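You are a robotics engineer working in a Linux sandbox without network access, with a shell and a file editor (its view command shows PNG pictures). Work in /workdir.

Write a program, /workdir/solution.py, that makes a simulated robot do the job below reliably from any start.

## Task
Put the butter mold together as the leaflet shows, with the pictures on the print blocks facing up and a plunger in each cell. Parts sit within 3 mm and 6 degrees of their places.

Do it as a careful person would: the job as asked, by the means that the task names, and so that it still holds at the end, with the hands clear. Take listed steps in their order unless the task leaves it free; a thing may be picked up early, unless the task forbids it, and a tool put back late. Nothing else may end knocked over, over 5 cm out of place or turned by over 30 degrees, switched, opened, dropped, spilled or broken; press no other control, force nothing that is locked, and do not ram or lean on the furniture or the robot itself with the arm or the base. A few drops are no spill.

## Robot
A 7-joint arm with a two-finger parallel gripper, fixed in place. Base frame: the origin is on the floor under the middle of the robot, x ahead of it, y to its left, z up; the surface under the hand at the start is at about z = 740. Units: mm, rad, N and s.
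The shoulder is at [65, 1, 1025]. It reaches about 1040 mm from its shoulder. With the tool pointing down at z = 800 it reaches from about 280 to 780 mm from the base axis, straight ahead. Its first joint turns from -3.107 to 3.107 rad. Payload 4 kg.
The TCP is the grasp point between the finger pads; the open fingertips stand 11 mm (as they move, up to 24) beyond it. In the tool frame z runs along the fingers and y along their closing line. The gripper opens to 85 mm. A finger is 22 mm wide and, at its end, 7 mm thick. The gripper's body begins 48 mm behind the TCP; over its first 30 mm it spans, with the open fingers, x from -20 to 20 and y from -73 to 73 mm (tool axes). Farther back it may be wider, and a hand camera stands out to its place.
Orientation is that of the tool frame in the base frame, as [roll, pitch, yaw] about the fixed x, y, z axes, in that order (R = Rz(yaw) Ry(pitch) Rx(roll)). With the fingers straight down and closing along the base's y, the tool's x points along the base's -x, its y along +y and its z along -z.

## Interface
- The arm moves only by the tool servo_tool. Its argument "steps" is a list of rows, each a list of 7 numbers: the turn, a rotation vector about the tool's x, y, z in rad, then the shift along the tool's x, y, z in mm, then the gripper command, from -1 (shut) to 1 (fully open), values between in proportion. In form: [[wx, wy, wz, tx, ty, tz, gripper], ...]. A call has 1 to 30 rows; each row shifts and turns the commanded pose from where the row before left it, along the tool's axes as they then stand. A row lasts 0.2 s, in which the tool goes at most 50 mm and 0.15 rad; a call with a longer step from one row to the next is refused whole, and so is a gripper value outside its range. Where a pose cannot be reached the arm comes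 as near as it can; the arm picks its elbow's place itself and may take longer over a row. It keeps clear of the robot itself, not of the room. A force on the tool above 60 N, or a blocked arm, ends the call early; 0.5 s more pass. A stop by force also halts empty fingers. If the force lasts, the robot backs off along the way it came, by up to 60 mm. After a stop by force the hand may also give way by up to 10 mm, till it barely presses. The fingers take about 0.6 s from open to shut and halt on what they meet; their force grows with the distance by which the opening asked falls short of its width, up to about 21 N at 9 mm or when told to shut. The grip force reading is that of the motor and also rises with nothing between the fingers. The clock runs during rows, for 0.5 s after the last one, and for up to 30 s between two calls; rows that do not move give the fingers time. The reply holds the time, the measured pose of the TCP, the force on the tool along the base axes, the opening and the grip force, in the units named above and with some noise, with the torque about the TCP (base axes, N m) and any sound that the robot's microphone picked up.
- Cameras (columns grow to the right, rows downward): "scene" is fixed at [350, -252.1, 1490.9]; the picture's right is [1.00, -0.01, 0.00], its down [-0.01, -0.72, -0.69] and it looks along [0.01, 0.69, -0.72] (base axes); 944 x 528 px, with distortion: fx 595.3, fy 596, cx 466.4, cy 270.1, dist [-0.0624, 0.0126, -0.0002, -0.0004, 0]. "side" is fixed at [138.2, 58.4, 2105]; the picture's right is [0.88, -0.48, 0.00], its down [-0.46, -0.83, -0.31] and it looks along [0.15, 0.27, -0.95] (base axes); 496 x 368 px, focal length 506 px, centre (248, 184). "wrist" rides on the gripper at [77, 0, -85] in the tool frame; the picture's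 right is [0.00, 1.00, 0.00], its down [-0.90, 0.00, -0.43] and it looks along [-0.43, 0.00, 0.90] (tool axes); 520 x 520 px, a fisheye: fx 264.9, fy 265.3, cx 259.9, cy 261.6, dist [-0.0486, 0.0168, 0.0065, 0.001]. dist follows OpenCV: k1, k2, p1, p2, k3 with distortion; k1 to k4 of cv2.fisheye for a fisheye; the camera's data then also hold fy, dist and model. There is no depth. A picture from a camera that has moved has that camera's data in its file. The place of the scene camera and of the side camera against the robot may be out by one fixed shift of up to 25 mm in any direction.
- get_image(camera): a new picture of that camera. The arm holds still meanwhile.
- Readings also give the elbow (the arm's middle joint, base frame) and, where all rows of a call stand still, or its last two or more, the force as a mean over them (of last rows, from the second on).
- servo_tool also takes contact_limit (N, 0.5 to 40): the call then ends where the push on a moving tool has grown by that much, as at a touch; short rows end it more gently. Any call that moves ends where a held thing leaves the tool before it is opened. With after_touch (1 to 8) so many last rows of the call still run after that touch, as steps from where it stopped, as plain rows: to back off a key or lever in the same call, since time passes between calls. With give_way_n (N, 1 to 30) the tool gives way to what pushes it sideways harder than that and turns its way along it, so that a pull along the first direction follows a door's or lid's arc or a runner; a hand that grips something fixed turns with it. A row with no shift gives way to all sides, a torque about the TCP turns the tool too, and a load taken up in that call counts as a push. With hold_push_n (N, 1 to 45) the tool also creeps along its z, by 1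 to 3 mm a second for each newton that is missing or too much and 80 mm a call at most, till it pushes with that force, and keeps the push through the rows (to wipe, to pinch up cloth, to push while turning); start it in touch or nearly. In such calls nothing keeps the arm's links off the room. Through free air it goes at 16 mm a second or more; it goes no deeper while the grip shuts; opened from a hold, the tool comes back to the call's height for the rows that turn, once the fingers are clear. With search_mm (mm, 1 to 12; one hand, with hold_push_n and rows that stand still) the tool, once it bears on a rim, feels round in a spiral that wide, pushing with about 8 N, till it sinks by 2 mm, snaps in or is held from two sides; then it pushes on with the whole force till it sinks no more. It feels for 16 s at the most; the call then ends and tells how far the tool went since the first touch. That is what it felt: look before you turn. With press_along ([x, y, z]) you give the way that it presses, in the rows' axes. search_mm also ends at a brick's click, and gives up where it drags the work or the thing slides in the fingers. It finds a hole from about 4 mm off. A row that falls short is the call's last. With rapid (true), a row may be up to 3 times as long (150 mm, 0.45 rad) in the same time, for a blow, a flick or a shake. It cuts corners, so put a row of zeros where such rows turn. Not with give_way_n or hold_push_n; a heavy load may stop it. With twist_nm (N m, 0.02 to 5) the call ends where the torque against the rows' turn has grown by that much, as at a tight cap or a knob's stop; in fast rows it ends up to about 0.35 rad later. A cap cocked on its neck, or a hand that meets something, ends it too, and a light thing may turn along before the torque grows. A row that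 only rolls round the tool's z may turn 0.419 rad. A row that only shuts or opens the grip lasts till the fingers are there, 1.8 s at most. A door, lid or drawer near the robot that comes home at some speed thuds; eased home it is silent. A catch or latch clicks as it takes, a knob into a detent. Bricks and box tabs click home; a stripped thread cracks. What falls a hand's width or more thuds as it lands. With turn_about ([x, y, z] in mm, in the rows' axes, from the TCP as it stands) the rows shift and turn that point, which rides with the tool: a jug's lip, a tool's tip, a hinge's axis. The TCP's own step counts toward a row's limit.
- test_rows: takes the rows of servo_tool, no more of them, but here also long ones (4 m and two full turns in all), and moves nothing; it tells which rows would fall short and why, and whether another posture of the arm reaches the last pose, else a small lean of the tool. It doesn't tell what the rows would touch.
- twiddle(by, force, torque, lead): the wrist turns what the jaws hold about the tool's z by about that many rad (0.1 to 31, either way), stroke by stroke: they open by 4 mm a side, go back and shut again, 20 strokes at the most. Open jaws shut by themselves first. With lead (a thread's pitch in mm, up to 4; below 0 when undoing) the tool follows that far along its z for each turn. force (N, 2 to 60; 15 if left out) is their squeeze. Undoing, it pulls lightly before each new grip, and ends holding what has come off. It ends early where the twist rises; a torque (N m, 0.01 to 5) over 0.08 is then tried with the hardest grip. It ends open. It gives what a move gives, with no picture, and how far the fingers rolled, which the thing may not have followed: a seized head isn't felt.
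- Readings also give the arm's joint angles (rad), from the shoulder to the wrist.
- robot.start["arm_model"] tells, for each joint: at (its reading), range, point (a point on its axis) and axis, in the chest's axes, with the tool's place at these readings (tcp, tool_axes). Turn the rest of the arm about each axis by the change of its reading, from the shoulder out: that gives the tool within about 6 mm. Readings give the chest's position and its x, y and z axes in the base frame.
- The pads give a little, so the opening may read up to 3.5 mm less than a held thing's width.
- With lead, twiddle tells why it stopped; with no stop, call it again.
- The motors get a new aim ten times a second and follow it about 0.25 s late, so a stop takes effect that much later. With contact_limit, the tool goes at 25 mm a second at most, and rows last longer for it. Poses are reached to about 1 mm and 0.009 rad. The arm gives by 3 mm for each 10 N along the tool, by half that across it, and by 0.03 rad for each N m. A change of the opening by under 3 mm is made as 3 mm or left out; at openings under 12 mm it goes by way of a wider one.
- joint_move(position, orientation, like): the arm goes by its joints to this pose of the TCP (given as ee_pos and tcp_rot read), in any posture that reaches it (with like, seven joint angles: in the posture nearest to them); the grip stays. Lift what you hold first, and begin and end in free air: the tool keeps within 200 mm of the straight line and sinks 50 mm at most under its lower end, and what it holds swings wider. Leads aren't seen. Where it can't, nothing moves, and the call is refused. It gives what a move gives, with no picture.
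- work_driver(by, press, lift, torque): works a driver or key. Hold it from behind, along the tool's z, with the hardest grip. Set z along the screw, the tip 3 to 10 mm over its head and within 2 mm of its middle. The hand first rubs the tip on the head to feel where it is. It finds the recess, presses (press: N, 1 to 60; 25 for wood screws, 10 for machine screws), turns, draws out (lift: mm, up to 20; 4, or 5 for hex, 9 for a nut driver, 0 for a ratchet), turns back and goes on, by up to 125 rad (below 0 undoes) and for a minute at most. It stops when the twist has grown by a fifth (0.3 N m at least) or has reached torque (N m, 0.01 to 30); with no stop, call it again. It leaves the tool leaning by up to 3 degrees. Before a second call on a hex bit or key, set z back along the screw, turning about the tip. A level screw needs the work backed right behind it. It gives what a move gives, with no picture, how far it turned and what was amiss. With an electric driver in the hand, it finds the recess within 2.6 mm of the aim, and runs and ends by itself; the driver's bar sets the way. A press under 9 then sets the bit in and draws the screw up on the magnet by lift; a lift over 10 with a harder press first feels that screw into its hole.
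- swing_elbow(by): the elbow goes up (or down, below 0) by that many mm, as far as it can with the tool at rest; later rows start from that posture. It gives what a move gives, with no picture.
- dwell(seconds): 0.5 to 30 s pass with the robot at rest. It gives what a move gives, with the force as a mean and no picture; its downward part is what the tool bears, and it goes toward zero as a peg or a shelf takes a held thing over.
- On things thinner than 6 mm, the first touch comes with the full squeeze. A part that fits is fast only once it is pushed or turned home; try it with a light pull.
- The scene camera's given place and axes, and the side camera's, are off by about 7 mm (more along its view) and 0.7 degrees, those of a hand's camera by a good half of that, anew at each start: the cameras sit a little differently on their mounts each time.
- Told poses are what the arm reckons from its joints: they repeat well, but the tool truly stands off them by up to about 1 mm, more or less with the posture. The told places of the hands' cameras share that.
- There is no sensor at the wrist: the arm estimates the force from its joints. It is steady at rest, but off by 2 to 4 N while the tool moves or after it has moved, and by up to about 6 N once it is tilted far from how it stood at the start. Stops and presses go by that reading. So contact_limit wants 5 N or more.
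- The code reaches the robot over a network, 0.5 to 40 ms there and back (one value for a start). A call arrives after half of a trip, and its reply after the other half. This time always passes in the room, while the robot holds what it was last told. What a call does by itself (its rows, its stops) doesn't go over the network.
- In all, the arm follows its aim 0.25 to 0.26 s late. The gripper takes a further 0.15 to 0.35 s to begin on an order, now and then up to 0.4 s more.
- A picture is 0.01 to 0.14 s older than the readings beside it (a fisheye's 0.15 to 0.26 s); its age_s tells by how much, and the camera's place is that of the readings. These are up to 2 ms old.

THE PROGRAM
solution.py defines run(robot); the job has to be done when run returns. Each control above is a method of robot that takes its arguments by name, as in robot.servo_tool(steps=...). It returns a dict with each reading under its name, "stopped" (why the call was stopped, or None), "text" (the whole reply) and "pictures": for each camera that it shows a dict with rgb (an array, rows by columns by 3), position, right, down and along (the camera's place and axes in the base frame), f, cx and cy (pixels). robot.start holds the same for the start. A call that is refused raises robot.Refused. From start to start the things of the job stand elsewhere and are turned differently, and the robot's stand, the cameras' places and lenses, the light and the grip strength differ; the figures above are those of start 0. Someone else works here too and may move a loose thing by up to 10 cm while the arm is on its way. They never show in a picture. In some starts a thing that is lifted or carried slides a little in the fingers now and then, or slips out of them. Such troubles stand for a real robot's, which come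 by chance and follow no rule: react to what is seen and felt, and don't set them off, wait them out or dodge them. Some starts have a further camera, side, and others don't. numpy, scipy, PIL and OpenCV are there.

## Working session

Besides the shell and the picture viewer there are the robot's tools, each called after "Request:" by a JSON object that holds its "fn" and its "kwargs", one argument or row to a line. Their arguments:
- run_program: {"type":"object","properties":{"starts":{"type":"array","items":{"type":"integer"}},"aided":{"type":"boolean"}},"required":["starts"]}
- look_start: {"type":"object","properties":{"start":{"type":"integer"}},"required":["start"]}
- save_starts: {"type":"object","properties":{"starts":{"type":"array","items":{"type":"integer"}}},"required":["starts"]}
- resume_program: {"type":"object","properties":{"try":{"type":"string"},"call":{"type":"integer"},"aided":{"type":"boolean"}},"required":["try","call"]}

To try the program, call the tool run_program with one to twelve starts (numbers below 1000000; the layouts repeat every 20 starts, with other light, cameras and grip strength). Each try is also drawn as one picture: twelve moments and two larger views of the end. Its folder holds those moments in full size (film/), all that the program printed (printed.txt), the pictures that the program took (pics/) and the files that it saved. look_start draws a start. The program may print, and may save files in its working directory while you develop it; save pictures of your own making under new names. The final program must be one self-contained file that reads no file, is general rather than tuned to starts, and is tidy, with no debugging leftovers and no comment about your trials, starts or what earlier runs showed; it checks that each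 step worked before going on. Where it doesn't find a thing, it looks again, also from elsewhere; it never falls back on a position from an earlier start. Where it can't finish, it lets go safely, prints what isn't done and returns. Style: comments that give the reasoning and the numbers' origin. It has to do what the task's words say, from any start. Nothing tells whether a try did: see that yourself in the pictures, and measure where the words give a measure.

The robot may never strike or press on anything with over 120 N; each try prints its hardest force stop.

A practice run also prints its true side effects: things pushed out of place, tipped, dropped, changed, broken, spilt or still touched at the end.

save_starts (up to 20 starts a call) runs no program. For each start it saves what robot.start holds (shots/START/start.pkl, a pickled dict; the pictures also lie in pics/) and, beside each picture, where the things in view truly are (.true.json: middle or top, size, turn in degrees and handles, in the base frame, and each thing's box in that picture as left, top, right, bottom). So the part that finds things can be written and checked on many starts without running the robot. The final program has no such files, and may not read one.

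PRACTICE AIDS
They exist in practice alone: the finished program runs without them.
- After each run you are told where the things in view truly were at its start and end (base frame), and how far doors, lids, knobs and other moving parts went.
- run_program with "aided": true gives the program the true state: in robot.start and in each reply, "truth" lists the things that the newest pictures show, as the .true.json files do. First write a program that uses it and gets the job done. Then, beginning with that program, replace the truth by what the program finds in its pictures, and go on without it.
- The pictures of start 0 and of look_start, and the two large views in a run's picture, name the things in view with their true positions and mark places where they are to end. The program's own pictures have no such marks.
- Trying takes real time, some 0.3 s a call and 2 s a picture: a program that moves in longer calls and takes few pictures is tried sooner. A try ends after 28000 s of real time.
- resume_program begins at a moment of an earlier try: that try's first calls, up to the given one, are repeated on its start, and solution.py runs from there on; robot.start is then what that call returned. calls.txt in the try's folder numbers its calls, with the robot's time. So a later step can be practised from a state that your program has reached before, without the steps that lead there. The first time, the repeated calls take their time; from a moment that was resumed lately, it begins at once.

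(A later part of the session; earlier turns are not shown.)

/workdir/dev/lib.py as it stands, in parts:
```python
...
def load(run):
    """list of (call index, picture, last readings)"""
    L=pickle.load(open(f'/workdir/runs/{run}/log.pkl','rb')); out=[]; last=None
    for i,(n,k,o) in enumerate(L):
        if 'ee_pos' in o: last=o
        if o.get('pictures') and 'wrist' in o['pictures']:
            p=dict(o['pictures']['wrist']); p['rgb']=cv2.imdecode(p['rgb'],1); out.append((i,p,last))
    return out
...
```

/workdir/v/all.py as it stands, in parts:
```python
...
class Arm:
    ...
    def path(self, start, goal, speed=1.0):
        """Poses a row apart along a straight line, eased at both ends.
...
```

View /workdir/v/ends_a.png

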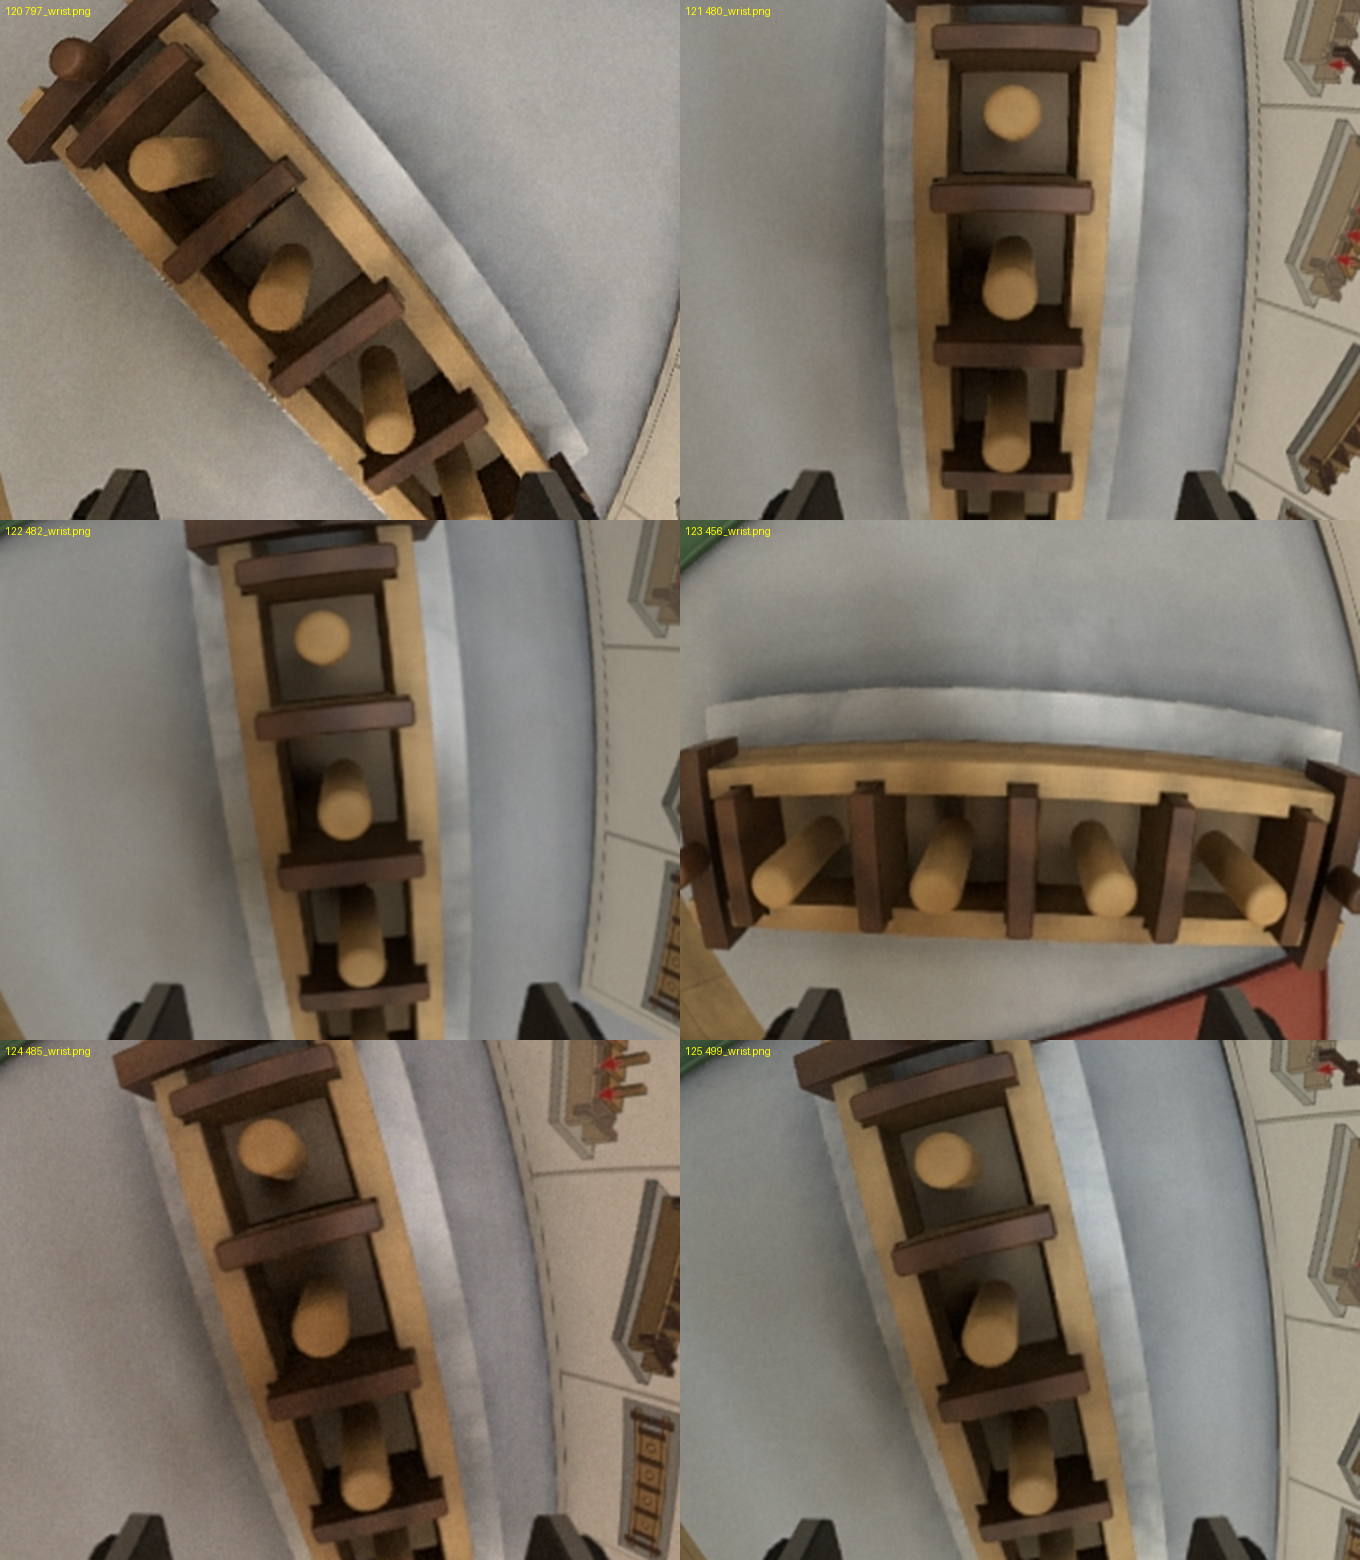

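View /workdir/v/ends_b.png

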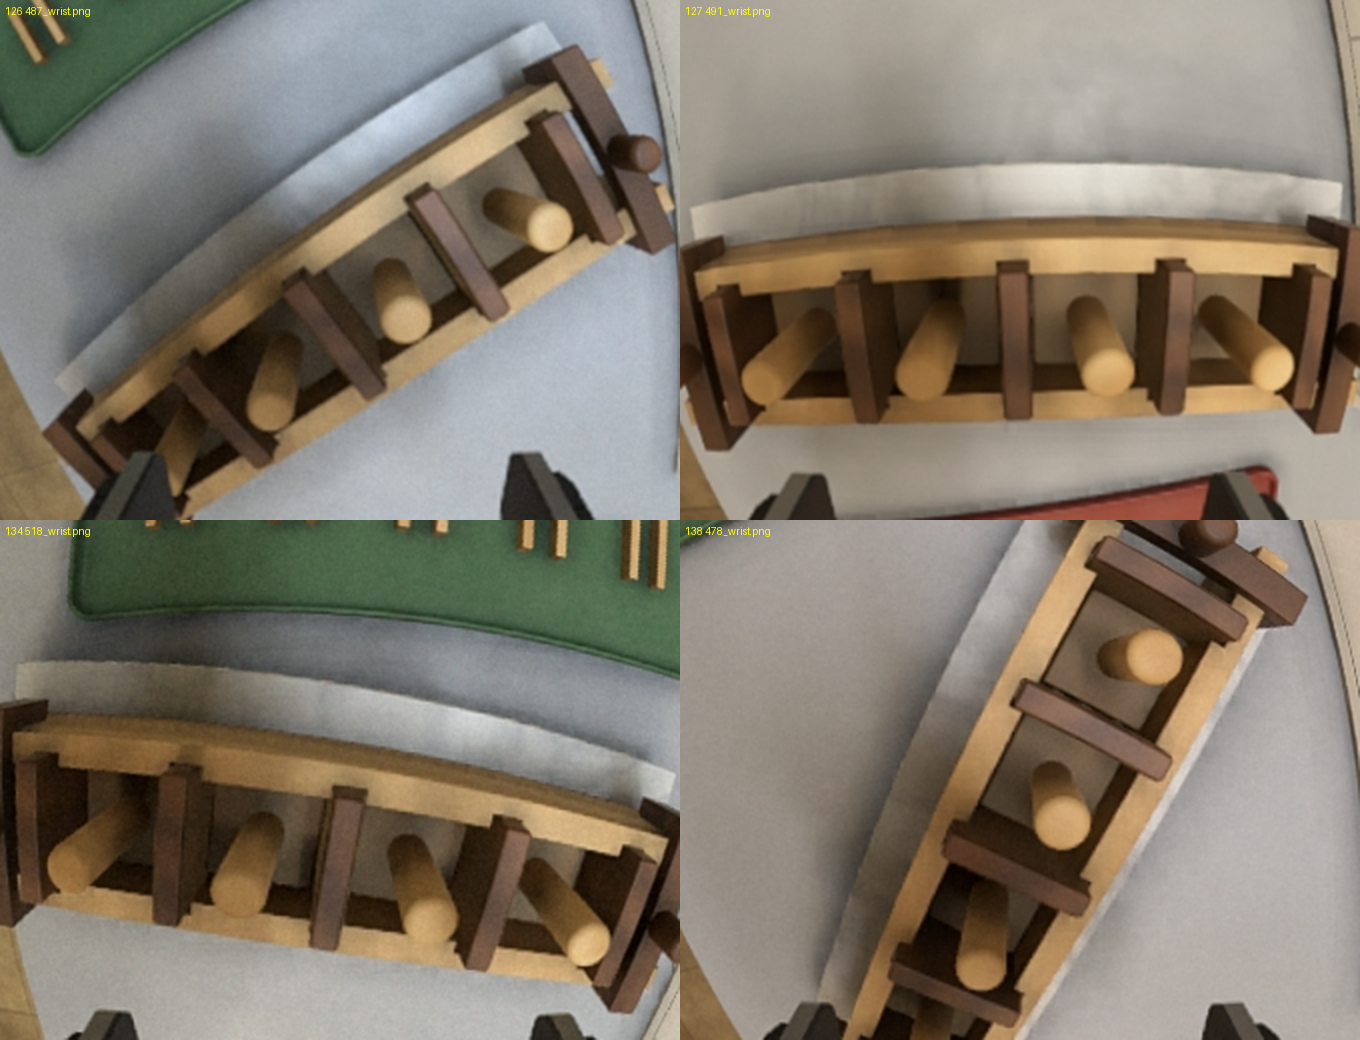

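```bash
cd /workdir; sed -n 1,12p runs/055_start123/calls.txt | cut -c1-200; grep -n "def run" -A60 solution.py | head -120
```

```text
1 1.6 s servo_tool
2 9.0 s joint_move
3 10.2 s servo_tool
4 10.2 s get_image
5 12.3 s servo_tool
6 12.4 s get_image
7 15.8 s servo_tool
8 15.8 s get_image
9 25.5 s servo_tool
10 27.9 s servo_tool
11 27.9 s get_image
12 32.5 s servo_tool
2166:def run(robot):
2167-    job = Job(robot)
2168-    try:
2169-        job.find_bench()
2170-        job.find_all_parts()
2171-        job.assemble()
2172-    except Exception as reason:
2173-        # Whatever the cause, the hand must not be left holding a part or standing among them.
2174-        job.give_up()
2175-        counts = [(len(job.bench.free_seats(kind)), kind.name) for kind in STEPS]
2176-        left = ", ".join("%d of the %ss" % count for count in counts if count[0])
2177-        print("Not done: %s. Not in place: %s." % (reason, left or "none that is known, but the last look failed"))
2178-    job.withdraw()
```

```bash
cd /workdir; cat > dev/mid.py <<'EOF'
import sys, glob, os
from PIL import Image, ImageDraw
run, s, lo, hi = sys.argv[1], sys.argv[2], int(sys.argv[3]), int(sys.argv[4])
fs = sorted(glob.glob(f'/workdir/runs/{run}_start{s}/pics/*_wrist.png'), key=lambda f: int(os.path.basename(f).split('_')[0]))
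fs = [f for f in fs if lo <= int(os.path.basename(f).split('_')[0]) <= hi]
W = 6
sh = Image.new('RGB', (220 * W, 220 * ((len(fs) + W - 1) // W)))
for i, f in enumerate(fs):
    im = Image.open(f).convert('RGB').resize((220, 220))
    ImageDraw.Draw(im).text((5, 5), os.path.basename(f), fill=(255, 255, 0))
    sh.paste(im, (220 * (i % W), 220 * (i // W)))
sh.save('/workdir/v/t.png')
EOF
python3 dev/mid.py 055 123 100 200
```

```text
(no output)
```

View /workdir/v/t.png

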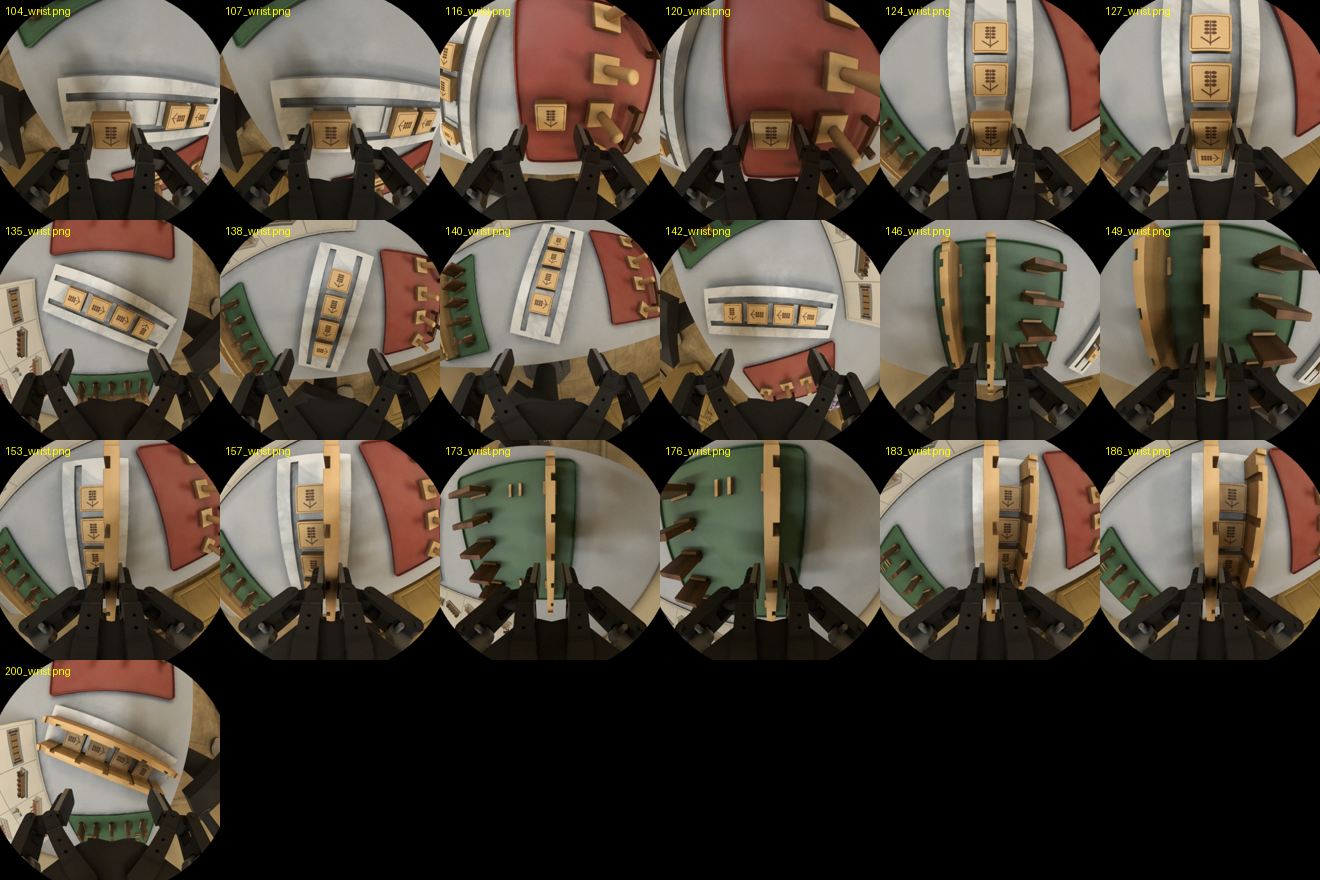

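```bash
cd /workdir; grep -n -i "leaflet\|quarter\|print " solution.py | head -50; ls v | head -100 | tr '\n' ' '
```

```text
1:"""Puts the butter mold together in the leaflet's order: print blocks, boards, dividers, clamps, plungers.
175:        quarters = [turn((0, 0, k * np.pi / 2)) for k in range(4)]
177:        return np.vstack([side @ R.T for R in quarters]), np.repeat([R[:, 1] for R in quarters], len(side), axis=0)
771:# The leaflet is a stiff sheet that leans back by 0.52 rad; its lower edge is what the search looks for.
772:SHEET = Shape("leaflet", [box(-212, 212, 0, 1, 0, 308)], spacing=8)
773:SHEET_FOOT = Shape("leaflet", [box(-212, 212, 0, 30, 0, 1)], spacing=50)
774:SHEET_ROOM = Shape("leaflet", [box(-217, 217, -6, 150, -4, 318)], spacing=4)
791:QUARTERS = np.pi / 2 * np.arange(4)
863:    return [(flat(0, 0, (foot + top) / 2, heading + quarter), np.array([4, (top - foot) / 2]), 2 * radius, True)
864:            for quarter in QUARTERS[:2]]
881:        self.rests = [[turn(np.pi / 2 * np.array(quarters)) for quarters in stage] for stage in [[(0, 0, 0)]] + rests]
883:                           for choice in itertools.product(handles, QUARTERS[::2], np.pi / 12 * np.arange(24))]
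898:# The leaflet's steps 2 to 6, in its order. The fingertips end 3 mm over the base (blocks), over the
900:BLOCKS = Kind(BLOCK, "light wood", level=20, period=np.pi / 2, width=42, tips=7.5, headings=QUARTERS,
905:BOARDS = Kind(BOARD, "light wood", level=62, period=2 * np.pi, width=12, tips=34, headings=QUARTERS[::2],
909:DIVIDERS = Kind(DIVIDER, "dark wood", level=66, period=np.pi, width=10, tips=42, headings=QUARTERS[1::2],
917:# A plunger lies on an edge of its foot and the end of its peg, 1.14 quarter turns from upright.
1099:        self.base = self.leaflet = self.not_bare = None
1104:        return [thing for thing in [self.leaflet, self.base] + self.parts if thing and thing not in but]
1108:        if self.leaflet:
1109:            things.append(Thing(SHEET_ROOM, self.leaflet.T))
1137:    def find_leaflet(self, views, centre, bearing):
1144:            self.leaflet = Thing(SHEET, T)
1162:        """Keeps the points that aren't sure to be bare table: those of another colour, or beyond trays and leaflet."""
1164:        corners = np.vstack([apply(thing.T, thing.shape.points) for thing in self.trays + [self.leaflet]])
1290:                    self.parts + self.holders + [self.leaflet], [self.obstacles()[0], self.base] + self.trays,
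1639:    The hand rises, crosses and comes down. Where the leaflet or the reach is in the way of that,
1740:        """Brings the empty arm into the posture with the elbow up; if need be by its joints, over the leaflet's top."""
1784:        """Three views from above the leaflet's top (270 mm), which together show a metre of the table."""
1797:        """Finds base, leaflet and trays, and the wrist camera's true mount."""
1813:            if not bench.find_leaflet(views, T[:3, 3], arm.bearing(T[:3, 3])):
1821:                    and bench.find_leaflet(views + close[-1:], T[:3, 3], arm.bearing(T[:3, 3]))
1825:        raise Unfinished("the base, the leaflet or a tray was not found")
2126:        """Does the leaflet's steps in their order, and goes on to the next only when one has been seen to be done."""
a.py a.txt all.py b.txt bench0.pkl bench1.pkl cal.pkl cal0.pkl cal1.pkl cases cases_011_start0.pkl cases_011_start1.pkl cases_011_start10.pkl cases_011_start3.pkl cases_011_start4.pkl cases_011_start6.pkl cases_011_start8.pkl cases_011_start9.pkl e.py e0.png e1.png e2.png e3.png ends_a.png ends_b.png h0.png h0.txt h1.png h1.txt h2.png h2.txt h3.png h3.txt h4.png h4.txt h5.png h5.txt l0.png l10.png l15.png l5.png leaf0.png m008.pkl o0 o1 p0.txt p1.txt p_a0.txt p_a1.txt p_new.txt p_old.txt reg sc0.png sc1.png sc2.png sc3.png sc4.png srcA t.png t2.png tb.py 
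```

View /workdir/v/leaf0.png

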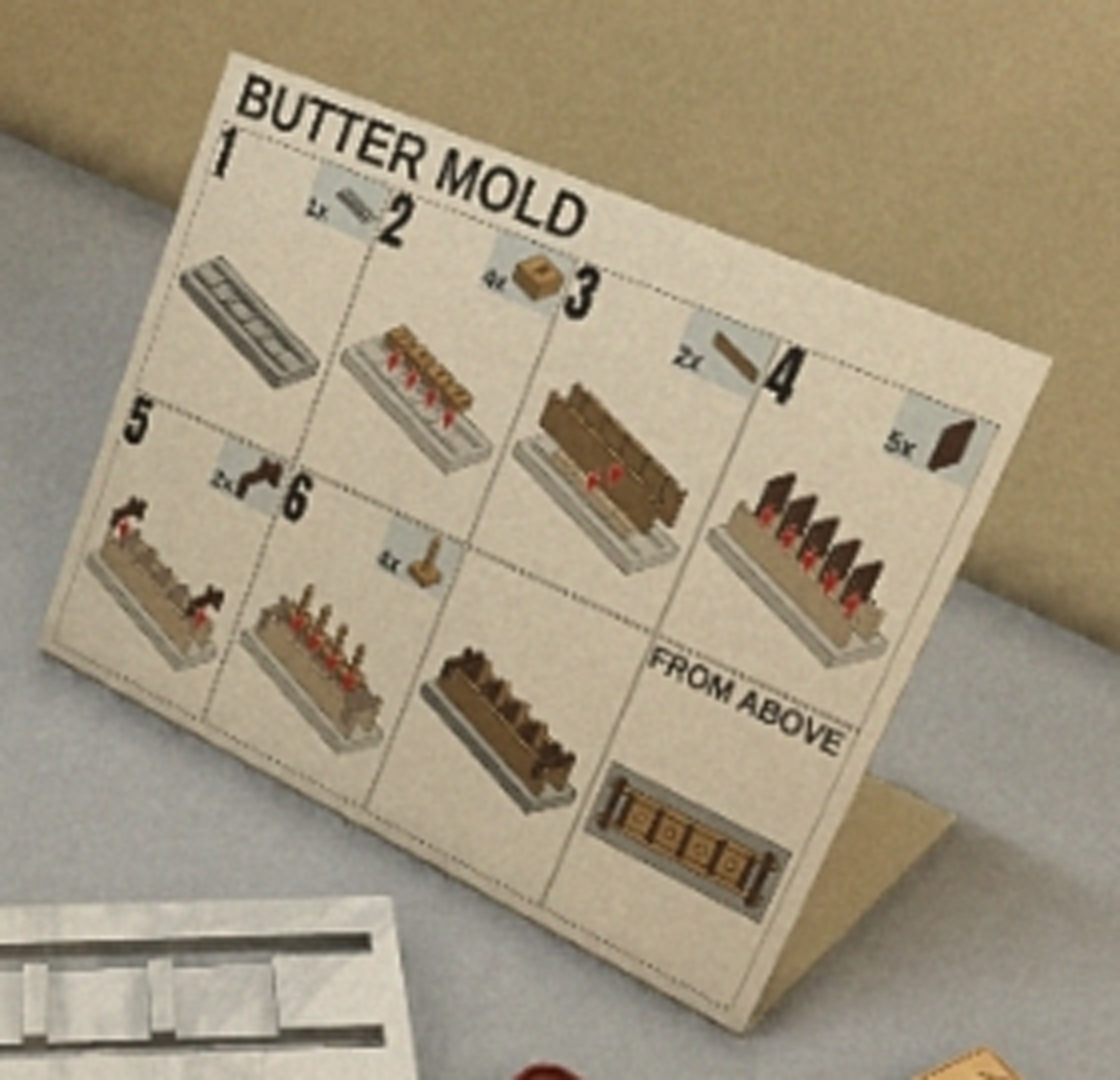

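```bash
cd /workdir; sed -n 1,40p solution.py; sed -n 870,930p solution.py
```

```text
"""Puts the butter mold together in the leaflet's order: print blocks, boards, dividers, clamps, plungers.

Everything is found with the wrist camera, by laying the parts' edges onto its pictures. Each part
is measured before it is taken and again in the hand, is felt into its seat, and is looked at there.
Whatever slips, falls or is moved is searched for and taken up as it lies. Units: mm, rad, N.
"""
import copy
import functools
import heapq
import itertools

import cv2
import numpy as np
from scipy import ndimage
from scipy.optimize import least_squares
from scipy.spatial import ConvexHull, cKDTree
from scipy.spatial.transform import Rotation


# ---------------------------------------------------------------- poses

UP = np.array([0, 0, 1.0])


def turn(rotvec):
    return cv2.Rodrigues(np.asarray(rotvec, float))[0]


def rotvec_of(R):
    return Rotation.from_matrix(R).as_rotvec()


def frame(p=(0, 0, 0), R=None):
    T = np.eye(4)
    T[:3, 3] = p
    if R is not None:
        T[:3, :3] = R
    return T


    stuff, level: the colour and height of the face that is searched for; period: the turn after
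    which the part looks the same; width: what the fingers close on; tips: the fingertips' height
    over the part's underside; headings: the turns of the hand against the part that give a hold;
    seats: the part's places on the base; entry: how far above its seat it can first touch the mold;
    snag: the least height at which it can catch; handles: where else it can be held in need;
    rests: the ways it can lie on the table, as turns from upright, listed by how many handlings from upright they are.
    """

    def __init__(self, shape, stuff, level, period, width, tips, headings, seats, entry, snag, handles, rests):
        self.shape, self.name, self.stuff, self.level, self.period = shape, shape.name, stuff, level, period
        self.seats, self.entry, self.snag = seats, entry, snag
        self.rests = [[turn(np.pi / 2 * np.array(quarters)) for quarters in stage] for stage in [[(0, 0, 0)]] + rests]
        self.approaches = [Approach(shape, *choice)
                           for choice in itertools.product(handles, QUARTERS[::2], np.pi / 12 * np.arange(24))]
        self.turns = [flat(0, 0, 0, yaw) for yaw in np.arange(0, 6.28, period)]
        self.grips = []
        depth = (shape.height - tips) / 2
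        for heading, lean in itertools.product(headings, LEANS):
            # The pads meet the part halfway up the held stretch. A lean dips one corner of the 22 mm wide fingers.
            pads = flat(0, 0, tips + depth * np.cos(lean) + 11 * abs(np.sin(lean)), heading)
            tool = hand_pose(pads[:3, 3], heading, lean) @ frame((0, 0, depth - fingertip(width)))
            self.grips.append(Grip(shape, tool, pads, width, bool(shape.peg)))
            self.grips[-1].fits = True


# Until the boards are in, a knock can slide a block across the mold as far as the base's rim.
BLOCK_PLAY = 13.5

# The leaflet's steps 2 to 6, in its order. The fingertips end 3 mm over the base (blocks), over the
# dividers (plungers) and just over the clamp's bar.
BLOCKS = Kind(BLOCK, "light wood", level=20, period=np.pi / 2, width=42, tips=7.5, headings=QUARTERS,
              seats=[flat(x, 0, 19.1) for x in CELLS], entry=5, snag=4,
              handles=sides(BLOCK.boxes[0]) + ridges(29.8, 0, 20, np.pi / 4),
              rests=[[(1, 0, 0), (-1, 0, 0), (0, 1, 0), (0, -1, 0)], [(2, 0, 0)]])
# No finger gets under a board that lies flat, so it is stood on its end first.
BOARDS = Kind(BOARD, "light wood", level=62, period=2 * np.pi, width=12, tips=34, headings=QUARTERS[::2],
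              seats=[flat(0, -28, 14), flat(0, 28, 14, np.pi)], entry=25, snag=4.5,
              handles=sides(box(-45, 45, -6.05, 6.05, 0, 62.2)),
              rests=[[(0, 1, 0), (0, -1, 0)], [(1, 0, 0), (-1, 0, 0), (2, 0, 0)]])
DIVIDERS = Kind(DIVIDER, "dark wood", level=66, period=np.pi, width=10, tips=42, headings=QUARTERS[1::2],
                seats=[flat(x, 0, 24) for x in GROOVES], entry=52, snag=15, handles=sides(DIVIDER.boxes[0]),
                rests=[[(1, 0, 0), (-1, 0, 0), (0, 1, 0), (0, -1, 0)]])
DIVIDERS.rests[0].append(turn((np.pi, 0, 0)))
CLAMPS = Kind(CLAMP, "dark wood", level=34, period=np.pi, width=14, tips=35.5, headings=ALL_ROUND,
              seats=[flat(s * 130.75, 0, 47.6) for s in BOTH], entry=28, snag=4,
              handles=ridges(*CLAMP.peg) + [handle for b in CLAMP.boxes for handle in sides(b)],
              rests=[[(0, 1, 0), (0, -1, 0)]])
# A plunger lies on an edge of its foot and the end of its peg, 1.14 quarter turns from upright.
PLUNGERS = Kind(PLUNGER, "light wood", level=13.5, period=np.pi / 2, width=16, tips=53.5, headings=ALL_ROUND,
                seats=[flat(x, 0, 39.1) for x in CELLS], entry=51, snag=15,
                handles=ridges(*PLUNGER.peg) + ridges(*PLUNGER.peg, np.pi / 4) + sides(PLUNGER.boxes[0]),
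                rests=[[(1.14, 0, 0), (-1.14, 0, 0), (0, 1.14, 0), (0, -1.14, 0)]])
STEPS = (BLOCKS, BOARDS, DIVIDERS, CLAMPS, PLUNGERS)


class Part(Thing):
    """A loose part, or with seat (an index into its kind's seats) one that is in the mold."""

    def __init__(self, kind, T):
        # A divider is the same either way up.
        super().__init__(kind.shape, DIVIDER.flipped(T, 0) if kind is DIVIDERS and T[2, 2] < 0 else T)
```

```bash
cd /workdir; ls shots | head -30 | tr '\n' ' '; echo; ls shots/0 shots/0/pics; python3 - <<'EOF'
import json,glob
for s in range(0,20):
    fs=glob.glob(f'/workdir/shots/{s}/pics/*scene.true.json')
    if not fs: continue
    d=json.load(open(fs[0]))
    if s==0: print(json.dumps(d)[:1500])
    L = d if isinstance(d,list) else d.get('things', d)
    print(s,[ (t.get('turn_deg', t.get('turn'))) for t in L if 'block' in json.dumps(t)])
EOF
```

```text
0 1 10 11 12 13 14 15 16 17 18 19 2 3 4 5 6 7 8 9 
shots/0:
pics
start.pkl

shots/0/pics:
000_scene.json
000_scene.png
000_scene.true.json
000_side.json
000_side.png
000_side.true.json
000_wrist.json
000_wrist.png
000_wrist.true.json
{"time_s": 0.0, "things": [{"name": "marble mold base", "centre": [281.0, 454.0, 752.0], "size": [316.0, 116.0, 24.0], "yaw": 1.0, "tilt": 0, "foot_top_z": [740.0, 764.0], "box": [332, 234, 524, 296]}, {"name": "print block", "centre": [360.0, 209.0, 754.0], "size": [42.0, 42.0, 20.0], "yaw": -42.0, "tilt": 0, "foot_top_z": [744.0, 764.0], "box": [459, 364, 499, 406]}, {"name": "print block", "centre": [408.0, 261.0, 754.0], "size": [42.0, 42.0, 20.0], "yaw": -42.0, "tilt": 0, "foot_top_z": [744.0, 764.0], "box": [490, 336, 529, 375]}, {"name": "print block", "centre": [455.0, 312.0, 754.0], "size": [42.0, 42.0, 20.0], "yaw": -42.0, "tilt": 0, "foot_top_z":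 [744.0, 764.0], "box": [519, 309, 557, 346]}, {"name": "print block", "centre": [674.0, 396.0, 750.0], "size": [42.0, 42.0, 20.0], "yaw": 118.0, "tilt": 0, "foot_top_z": [740.0, 760.0], "box": [645, 271, 683, 304]}, {"name": "grooved side board", "centre": [-9.0, 739.0, 775.0], "size": [292.0, 12.0, 62.0], "yaw": 45.0, "tilt": 0, "foot_top_z": [744.0, 806.0], "box": [220, 115, 349, 204]}, {"name": "grooved side board", "centre": [33.0, 697.0, 775.0], "size": [292.0, 12.0, 62.0], "yaw": 45.0, "tilt": 0, "foot_top_z": [744.0, 806.0], "box": [237, 126, 367, 219]}, {"name": "mold divider", "centre": [13.0, 562.0, 777.0], "size": [10.0, 53.0, 66.0], "yaw": 45.0, "tilt": 0, "foot_top_z": [744.0, 810.0], "box": [269, 193, 297, 235]}, {"name": "mold divider", "centre": [52.0, 601.0, 777.0], "size": [10.0, 53.0, 66.0], "yaw": 45.0,
0 [None, None, None, None]
1 [None, None, None, None]
2 [None, None, None, None]
3 [None, None, None, None]
4 [None, None, None, None]
5 [None, None, None, None]
6 [None, None, None, None]
7 [None, None, None, None]
8 [None, None, None, None]
9 [None, None, None, None]
10 [None, None, None, None]
11 [None, None, None, None]
12 [None, None, None, None]
13 [None, None, None, None]
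14 [None, None, None, None]
15 [None, None, None, None]
16 [None, None, None, None]
17 [None, None, None, None]
18 [None, None, None, None]
19 [None, None, None, None]
```

```bash
cd /workdir; python3 -c "
from PIL import Image
for n in ['l0','l5','l10','l15']: print(n, Image.open(f'v/{n}.png').size)"; ls runs | head -20; cat runs/055_start123/pics/135_wrist.json; sed -n 1130,1146p solution.py
```

```text
l0 (1040, 520)
l5 (1040, 520)
l10 (1040, 520)
l15 (1040, 520)
002_start0
003_start0
004_start0
005_start0
005_start12
005_start5
006_start1
006_start10
006_start11
006_start2
006_start3
006_start4
006_start6
006_start7
006_start8
006_start9
007_start0
007_start12
007_start13
007_start14
{"position": [539.4, 265.5, 994.2], "right": [-0.6847, -0.7289, -0.0], "down": [-0.6578, 0.6179, 0.4308], "along": [-0.3141, 0.2949, -0.9024], "f": 264.9, "cx": 259.9, "cy": 261.6, "fy": 265.3, "dist": [-0.0486, 0.0168, 0.0065, 0.001], "model": "fisheye", "age_s": 0.2}        self.colour = np.median(colours[spread <= max(0.25, np.quantile(spread, 0.4))], axis=0)

    def spot_base(self, views, centre):
        """The base's rough pose, or None. It takes both its colour and its slots' edges to score 0.5 out of 1."""
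        found = self.lay_out(views, centre, 24, 450, 3, "marble").matches(BASE, 24, np.arange(0, np.pi, 0.05), 1)
        return found[0][1] if found and found[0][0] > 0.5 else None

    def find_leaflet(self, views, centre, bearing):
        yaws = bearing - np.pi / 2 + np.arange(-1, 1, 0.035)
        fits = [fit(SHEET, T @ frame((0, 0, 3), turn((-SHEET_LEAN, 0, 0))), views, [self.base],
                    (8, 5, 1, 0.01, 0.003, 0.03), spreads=(6, 4, 3, 2, 1.5, 1))
                for _, T in self.lay_out(views, centre, 0, 500, 3, "paper").matches(SHEET_FOOT, 1, yaws, 3)]
        T, agreed = max(fits, key=lambda f: f[1], default=(None, 0))
        if agreed > 0.6:
            self.leaflet = Thing(SHEET, T)
        return agreed > 0.6
```

View /workdir/v/l10.png

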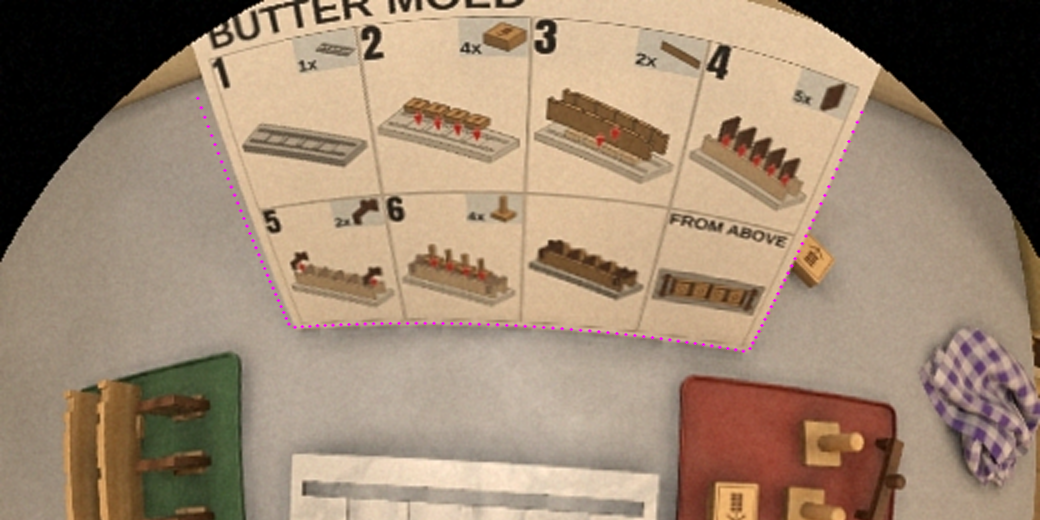

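```bash
cd /workdir; sed -n 1632,1830p solution.py
```

```text
    sags = sorted({held, held / 2, 0}, reverse=True)
    return first(lowest_route(arm, start, goal, opening, obstacles, load, sag) for sag in sags)


def lowest_route(arm, start, goal, opening, obstacles, load, sag):
    """The lowest route on which hand and load would be safe even if they hung lower by sag, or None.

    The hand rises, crosses and comes down. Where the leaflet or the reach is in the way of that,
    it first draws back towards the robot.
    """
    def drawn_back(T, by):
        bearing = arm.bearing(T[:3, 3])
        return shifted(T, -by * np.array([np.cos(bearing), np.sin(bearing), 0]))

    def safe(a, b, margin):
        poses = arm.path(a, b, speed=0.5)
        poses = poses[len(poses) // 2:] + poses[:len(poses) // 2]
        sags = {0} if np.allclose(a[:2], b[:2]) else {0, sag}
        # A hitch can leave the arm in an awkward posture, and any way out will do that makes it no worse.
        allowed = max(PASSING, min(arm.excess(a), 0.5) + 0.005)
        return (all(arm.excess(T) < allowed for T in poses)
                and all(clearance(shifted(T, -down * UP), opening, obstacles, load) >= margin
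                        for down in sorted(sags)[::-1] for T in poses))

    rooms = [min(clearance(T, opening, obstacles, load) - 1, 9) for T in (start, goal)]
    if safe(start, goal, 15):
        return [goal]
    lowest = max(start[2, 3], goal[2, 3])
    tries = itertools.product((0, 15, 30, 50, 75, 110, 160, 230), *[(0, 50, 110, 190)] * 2)
    checked = {}
    for lift, *backs in sorted(tries, key=lambda t: t[0] + 0.4 * (t[1] + t[2])):
        legs = []
        for end, (T, back) in enumerate(zip((start, goal), backs)):
            top = shifted(T, (lowest + lift - T[2, 3]) * UP)
            if (end, lift, back) not in checked:
                far = drawn_back(top, back)
                ways = [[top, far], [far]] + [[shifted(T, h * UP), far] for h in (25, 60)] if back else [[top]]
                checked[end, lift, back] = next(
                    (way for way in ways if all(safe(a, b, rooms[end]) for a, b in zip([T] + way, way))), None)
            legs.append(checked[end, lift, back])
        if legs[0] and legs[1] and safe(legs[0][-1], legs[1][-1], 9):
            return legs[0] + legs[1][::-1] + [goal]
    return None


# ---------------------------------------------------------------- the job

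# The task's figure; it is measured again along with the base.
TABLE_HEIGHT = 740.0
# The push in N that counts as a touch: twice the error of the force reading while the arm moves.
TOUCH = 8
# Shifts along and across the mold for the attempts at one seat, about as large as the arm's error.
NUDGES = [(0, 0), (0, 0), (0.8, 0), (-0.8, 0), (0, 0.7), (0, -0.7), (1.5, 0.5), (-1.5, -0.5), (0.5, -1.3), (-0.5, 1.3)]


class Unfinished(Exception):
    """The job can't go on."""


class Hitch(Exception):
    """A step went wrong, and the things round a place have to be looked at anew."""

    def __init__(self, what, where):
        super().__init__(what)
        self.where = np.array(where)


class Job:
    """The robot at work: it looks, takes a part, puts it in, checks, and mends what went wrong."""

    def __init__(self, robot):
        self.robot, self.arm = robot, Arm(robot)
        self.bench = Bench(TABLE_HEIGHT)
        self.mount = MOUNT
        # The part between the fingers, its grip, and its pose in the tool frame.
        self.held = self.grip = self.in_hand = None
        self.dead_ends = 0

    # ---- moving and looking

    def look(self):
        picture = self.robot.get_image(camera="wrist")["pictures"]["wrist"]
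        return View(picture, self.arm.pose @ self.mount, self.arm.pose, self.arm.width)

    def move(self, *goals, speed=1.0):
        stop = self.arm.move(*goals, speed=speed)
        self.check_hold()
        if stop:
            raise Hitch("the arm was held up", self.arm.pose[:3, 3])

    def rise(self, by):
        self.move(shifted(self.arm.aim, by * UP), speed=0.5)

    def travel(self, goal):
        load = Thing(self.held.shape, self.in_hand) if self.held else None
        route = plan_route(self.arm, self.arm.aim, goal, self.arm.width, self.bench.obstacles(), load)
        if route is None:
            raise Hitch("there is no safe way for the hand", goal[:3, 3])
        self.move(*route)

    def withdraw(self):
        """Takes the empty hand up to a high pose, if there is a safe way. Returns that pose."""
        arm = self.arm
        high = self.high_pose(arm.bearing(arm.pose[:3, 3]))
        arm.move(*plan_route(arm, arm.aim, high, arm.width, self.bench.obstacles()) or [])
        return high

    def straighten(self):
        """Brings the empty arm into the posture with the elbow up; if need be by its joints, over the leaflet's top."""
        if not self.arm.raise_elbow():
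            high = self.withdraw()
            if self.arm.pose[2, 3] > high[2, 3] - 20:
                self.arm.unfold(high)

    def check_hold(self):
        if self.held and (not self.grip.keeps(self.arm.width) or "left the tool" in (self.arm.reply["stopped"] or "")):
            part, self.held = self.held, None
            self.bench.doubt_seats()
            raise Hitch("a %s slipped out" % part.kind.name, (self.arm.pose @ self.in_hand)[:3, 3])

    def viewpoint(self, target, height, swing=0.0, lean=0.0, back=0.0):
        """A pose with the TCP this high over the table and back from the target, the camera turned by swing; or None.

        The hand stays nearer to the robot, or higher, where reach or room ask for it.
        """
        bearing = self.arm.bearing(target)
        outward, heading = (np.array([np.cos(a), np.sin(a), 0]) for a in (bearing, bearing + swing))
        obstacles = self.bench.obstacles()
        for higher, nearer in sorted(itertools.product(range(0, 200, 30), range(-195, 400, 15)),
                                     key=lambda step: step[0] + abs(step[1])):
            p = np.r_[target[:2], self.bench.table + height + higher] - back * heading - nearer * outward
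            T = hand_pose(p, self.arm.bearing(p) + swing, lean)
            if self.arm.reaches(T) and clearance(T, self.arm.width, obstacles) > 20:
                return T
        return None

    def look_at(self, target, *viewpoints):
        """Views of the target from those of the viewpoints that there is a safe way to."""
        arm, views = self.arm, []
        for viewpoint in viewpoints:
            T = self.viewpoint(target, *viewpoint)
            route = T is not None and plan_route(arm, arm.aim, T, arm.width, self.bench.obstacles())
            if route:
                self.move(*route)
                views.append(self.look())
        if len(views) < len(viewpoints) / 2:
            raise Hitch("there is no place to look from", target)
        return views

    # ---- finding things

    def overview(self, bearing):
        """Three views from above the leaflet's top (270 mm), which together show a metre of the table."""
        views = []
        for b in bearing + np.array([0, -0.45, 0.45]):
            self.travel(self.high_pose(b))
            views.append(self.look())
        return views

    def high_pose(self, bearing):
        """A pose at an easy reach and above all that stands on the table, with the camera on the work."""
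        p = self.arm.shoulder + 430 * np.array([np.cos(bearing), np.sin(bearing), 0])
        return hand_pose((p[0], p[1], self.bench.table + 350), bearing, 0.35)

    def find_bench(self):
        """Finds base, leaflet and trays, and the wrist camera's true mount."""
        arm, bench = self.arm, self.bench
        # The scene camera is aimed at the work, so the search begins where its axis meets the table.
        scene = self.robot.start["pictures"]["scene"]
        eye, along = np.array(scene["position"]), np.array(scene["along"])
        ahead = arm.bearing(eye + along * (bench.table - eye[2]) / along[2])
        arm.move(shifted(arm.pose, max(bench.table + 350 - arm.pose[2, 3], 0) * UP))
        arm.unfold(self.high_pose(ahead))
        for bearing in ahead + np.array([0, 0.3, -0.3, 0.7, -0.7]):
            views = self.overview(bearing)
            centre = arm.shoulder + 560 * np.array([np.cos(bearing), np.sin(bearing), 0])
            bench.learn_colour(views, centre)
            T = bench.spot_base(views, centre)
            if T is None:
                continue
            bench.base = Thing(BASE, T)
            if not bench.find_leaflet(views, T[:3, 3], arm.bearing(T[:3, 3])):
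                continue
            # Turns and leans of the hand tell the mount's error apart from the base's place.
            close = self.look_at(T[:3, 3], (160, -2.6, 0, 40), (150, -1.3, -0.25, 80), (140, -1.3, 0.45, -20),
                                 (100, 0.4, 0, 20), (140, 1.3, 0.45, -20), (160, 2.6, 0, 40), (200, 0, 0, 40))
            self.mount, bench.base.T = calibrate(BASE, T, views + close)
            bench.table = bench.base.T[2, 3]
            if (min(agreement(BASE, bench.base.T, [view], ()) for view in close) > 0.7
                    and bench.find_leaflet(views + close[-1:], T[:3, 3], arm.bearing(T[:3, 3]))
                    and bench.find_trays(views, T[:3, 3])):
                bench.find_bare_table(views, T[:3, 3])
                return
        raise Unfinished("the base, the leaflet or a tray was not found")

    def find_all_parts(self):
        bench = self.bench
        for tray in bench.trays:
            views = self.look_at(tray.T[:3, 3], (220, 0, 0.25, 60), (210, 1.4), (210, 0, 0, 90), (210, -1.4))
```

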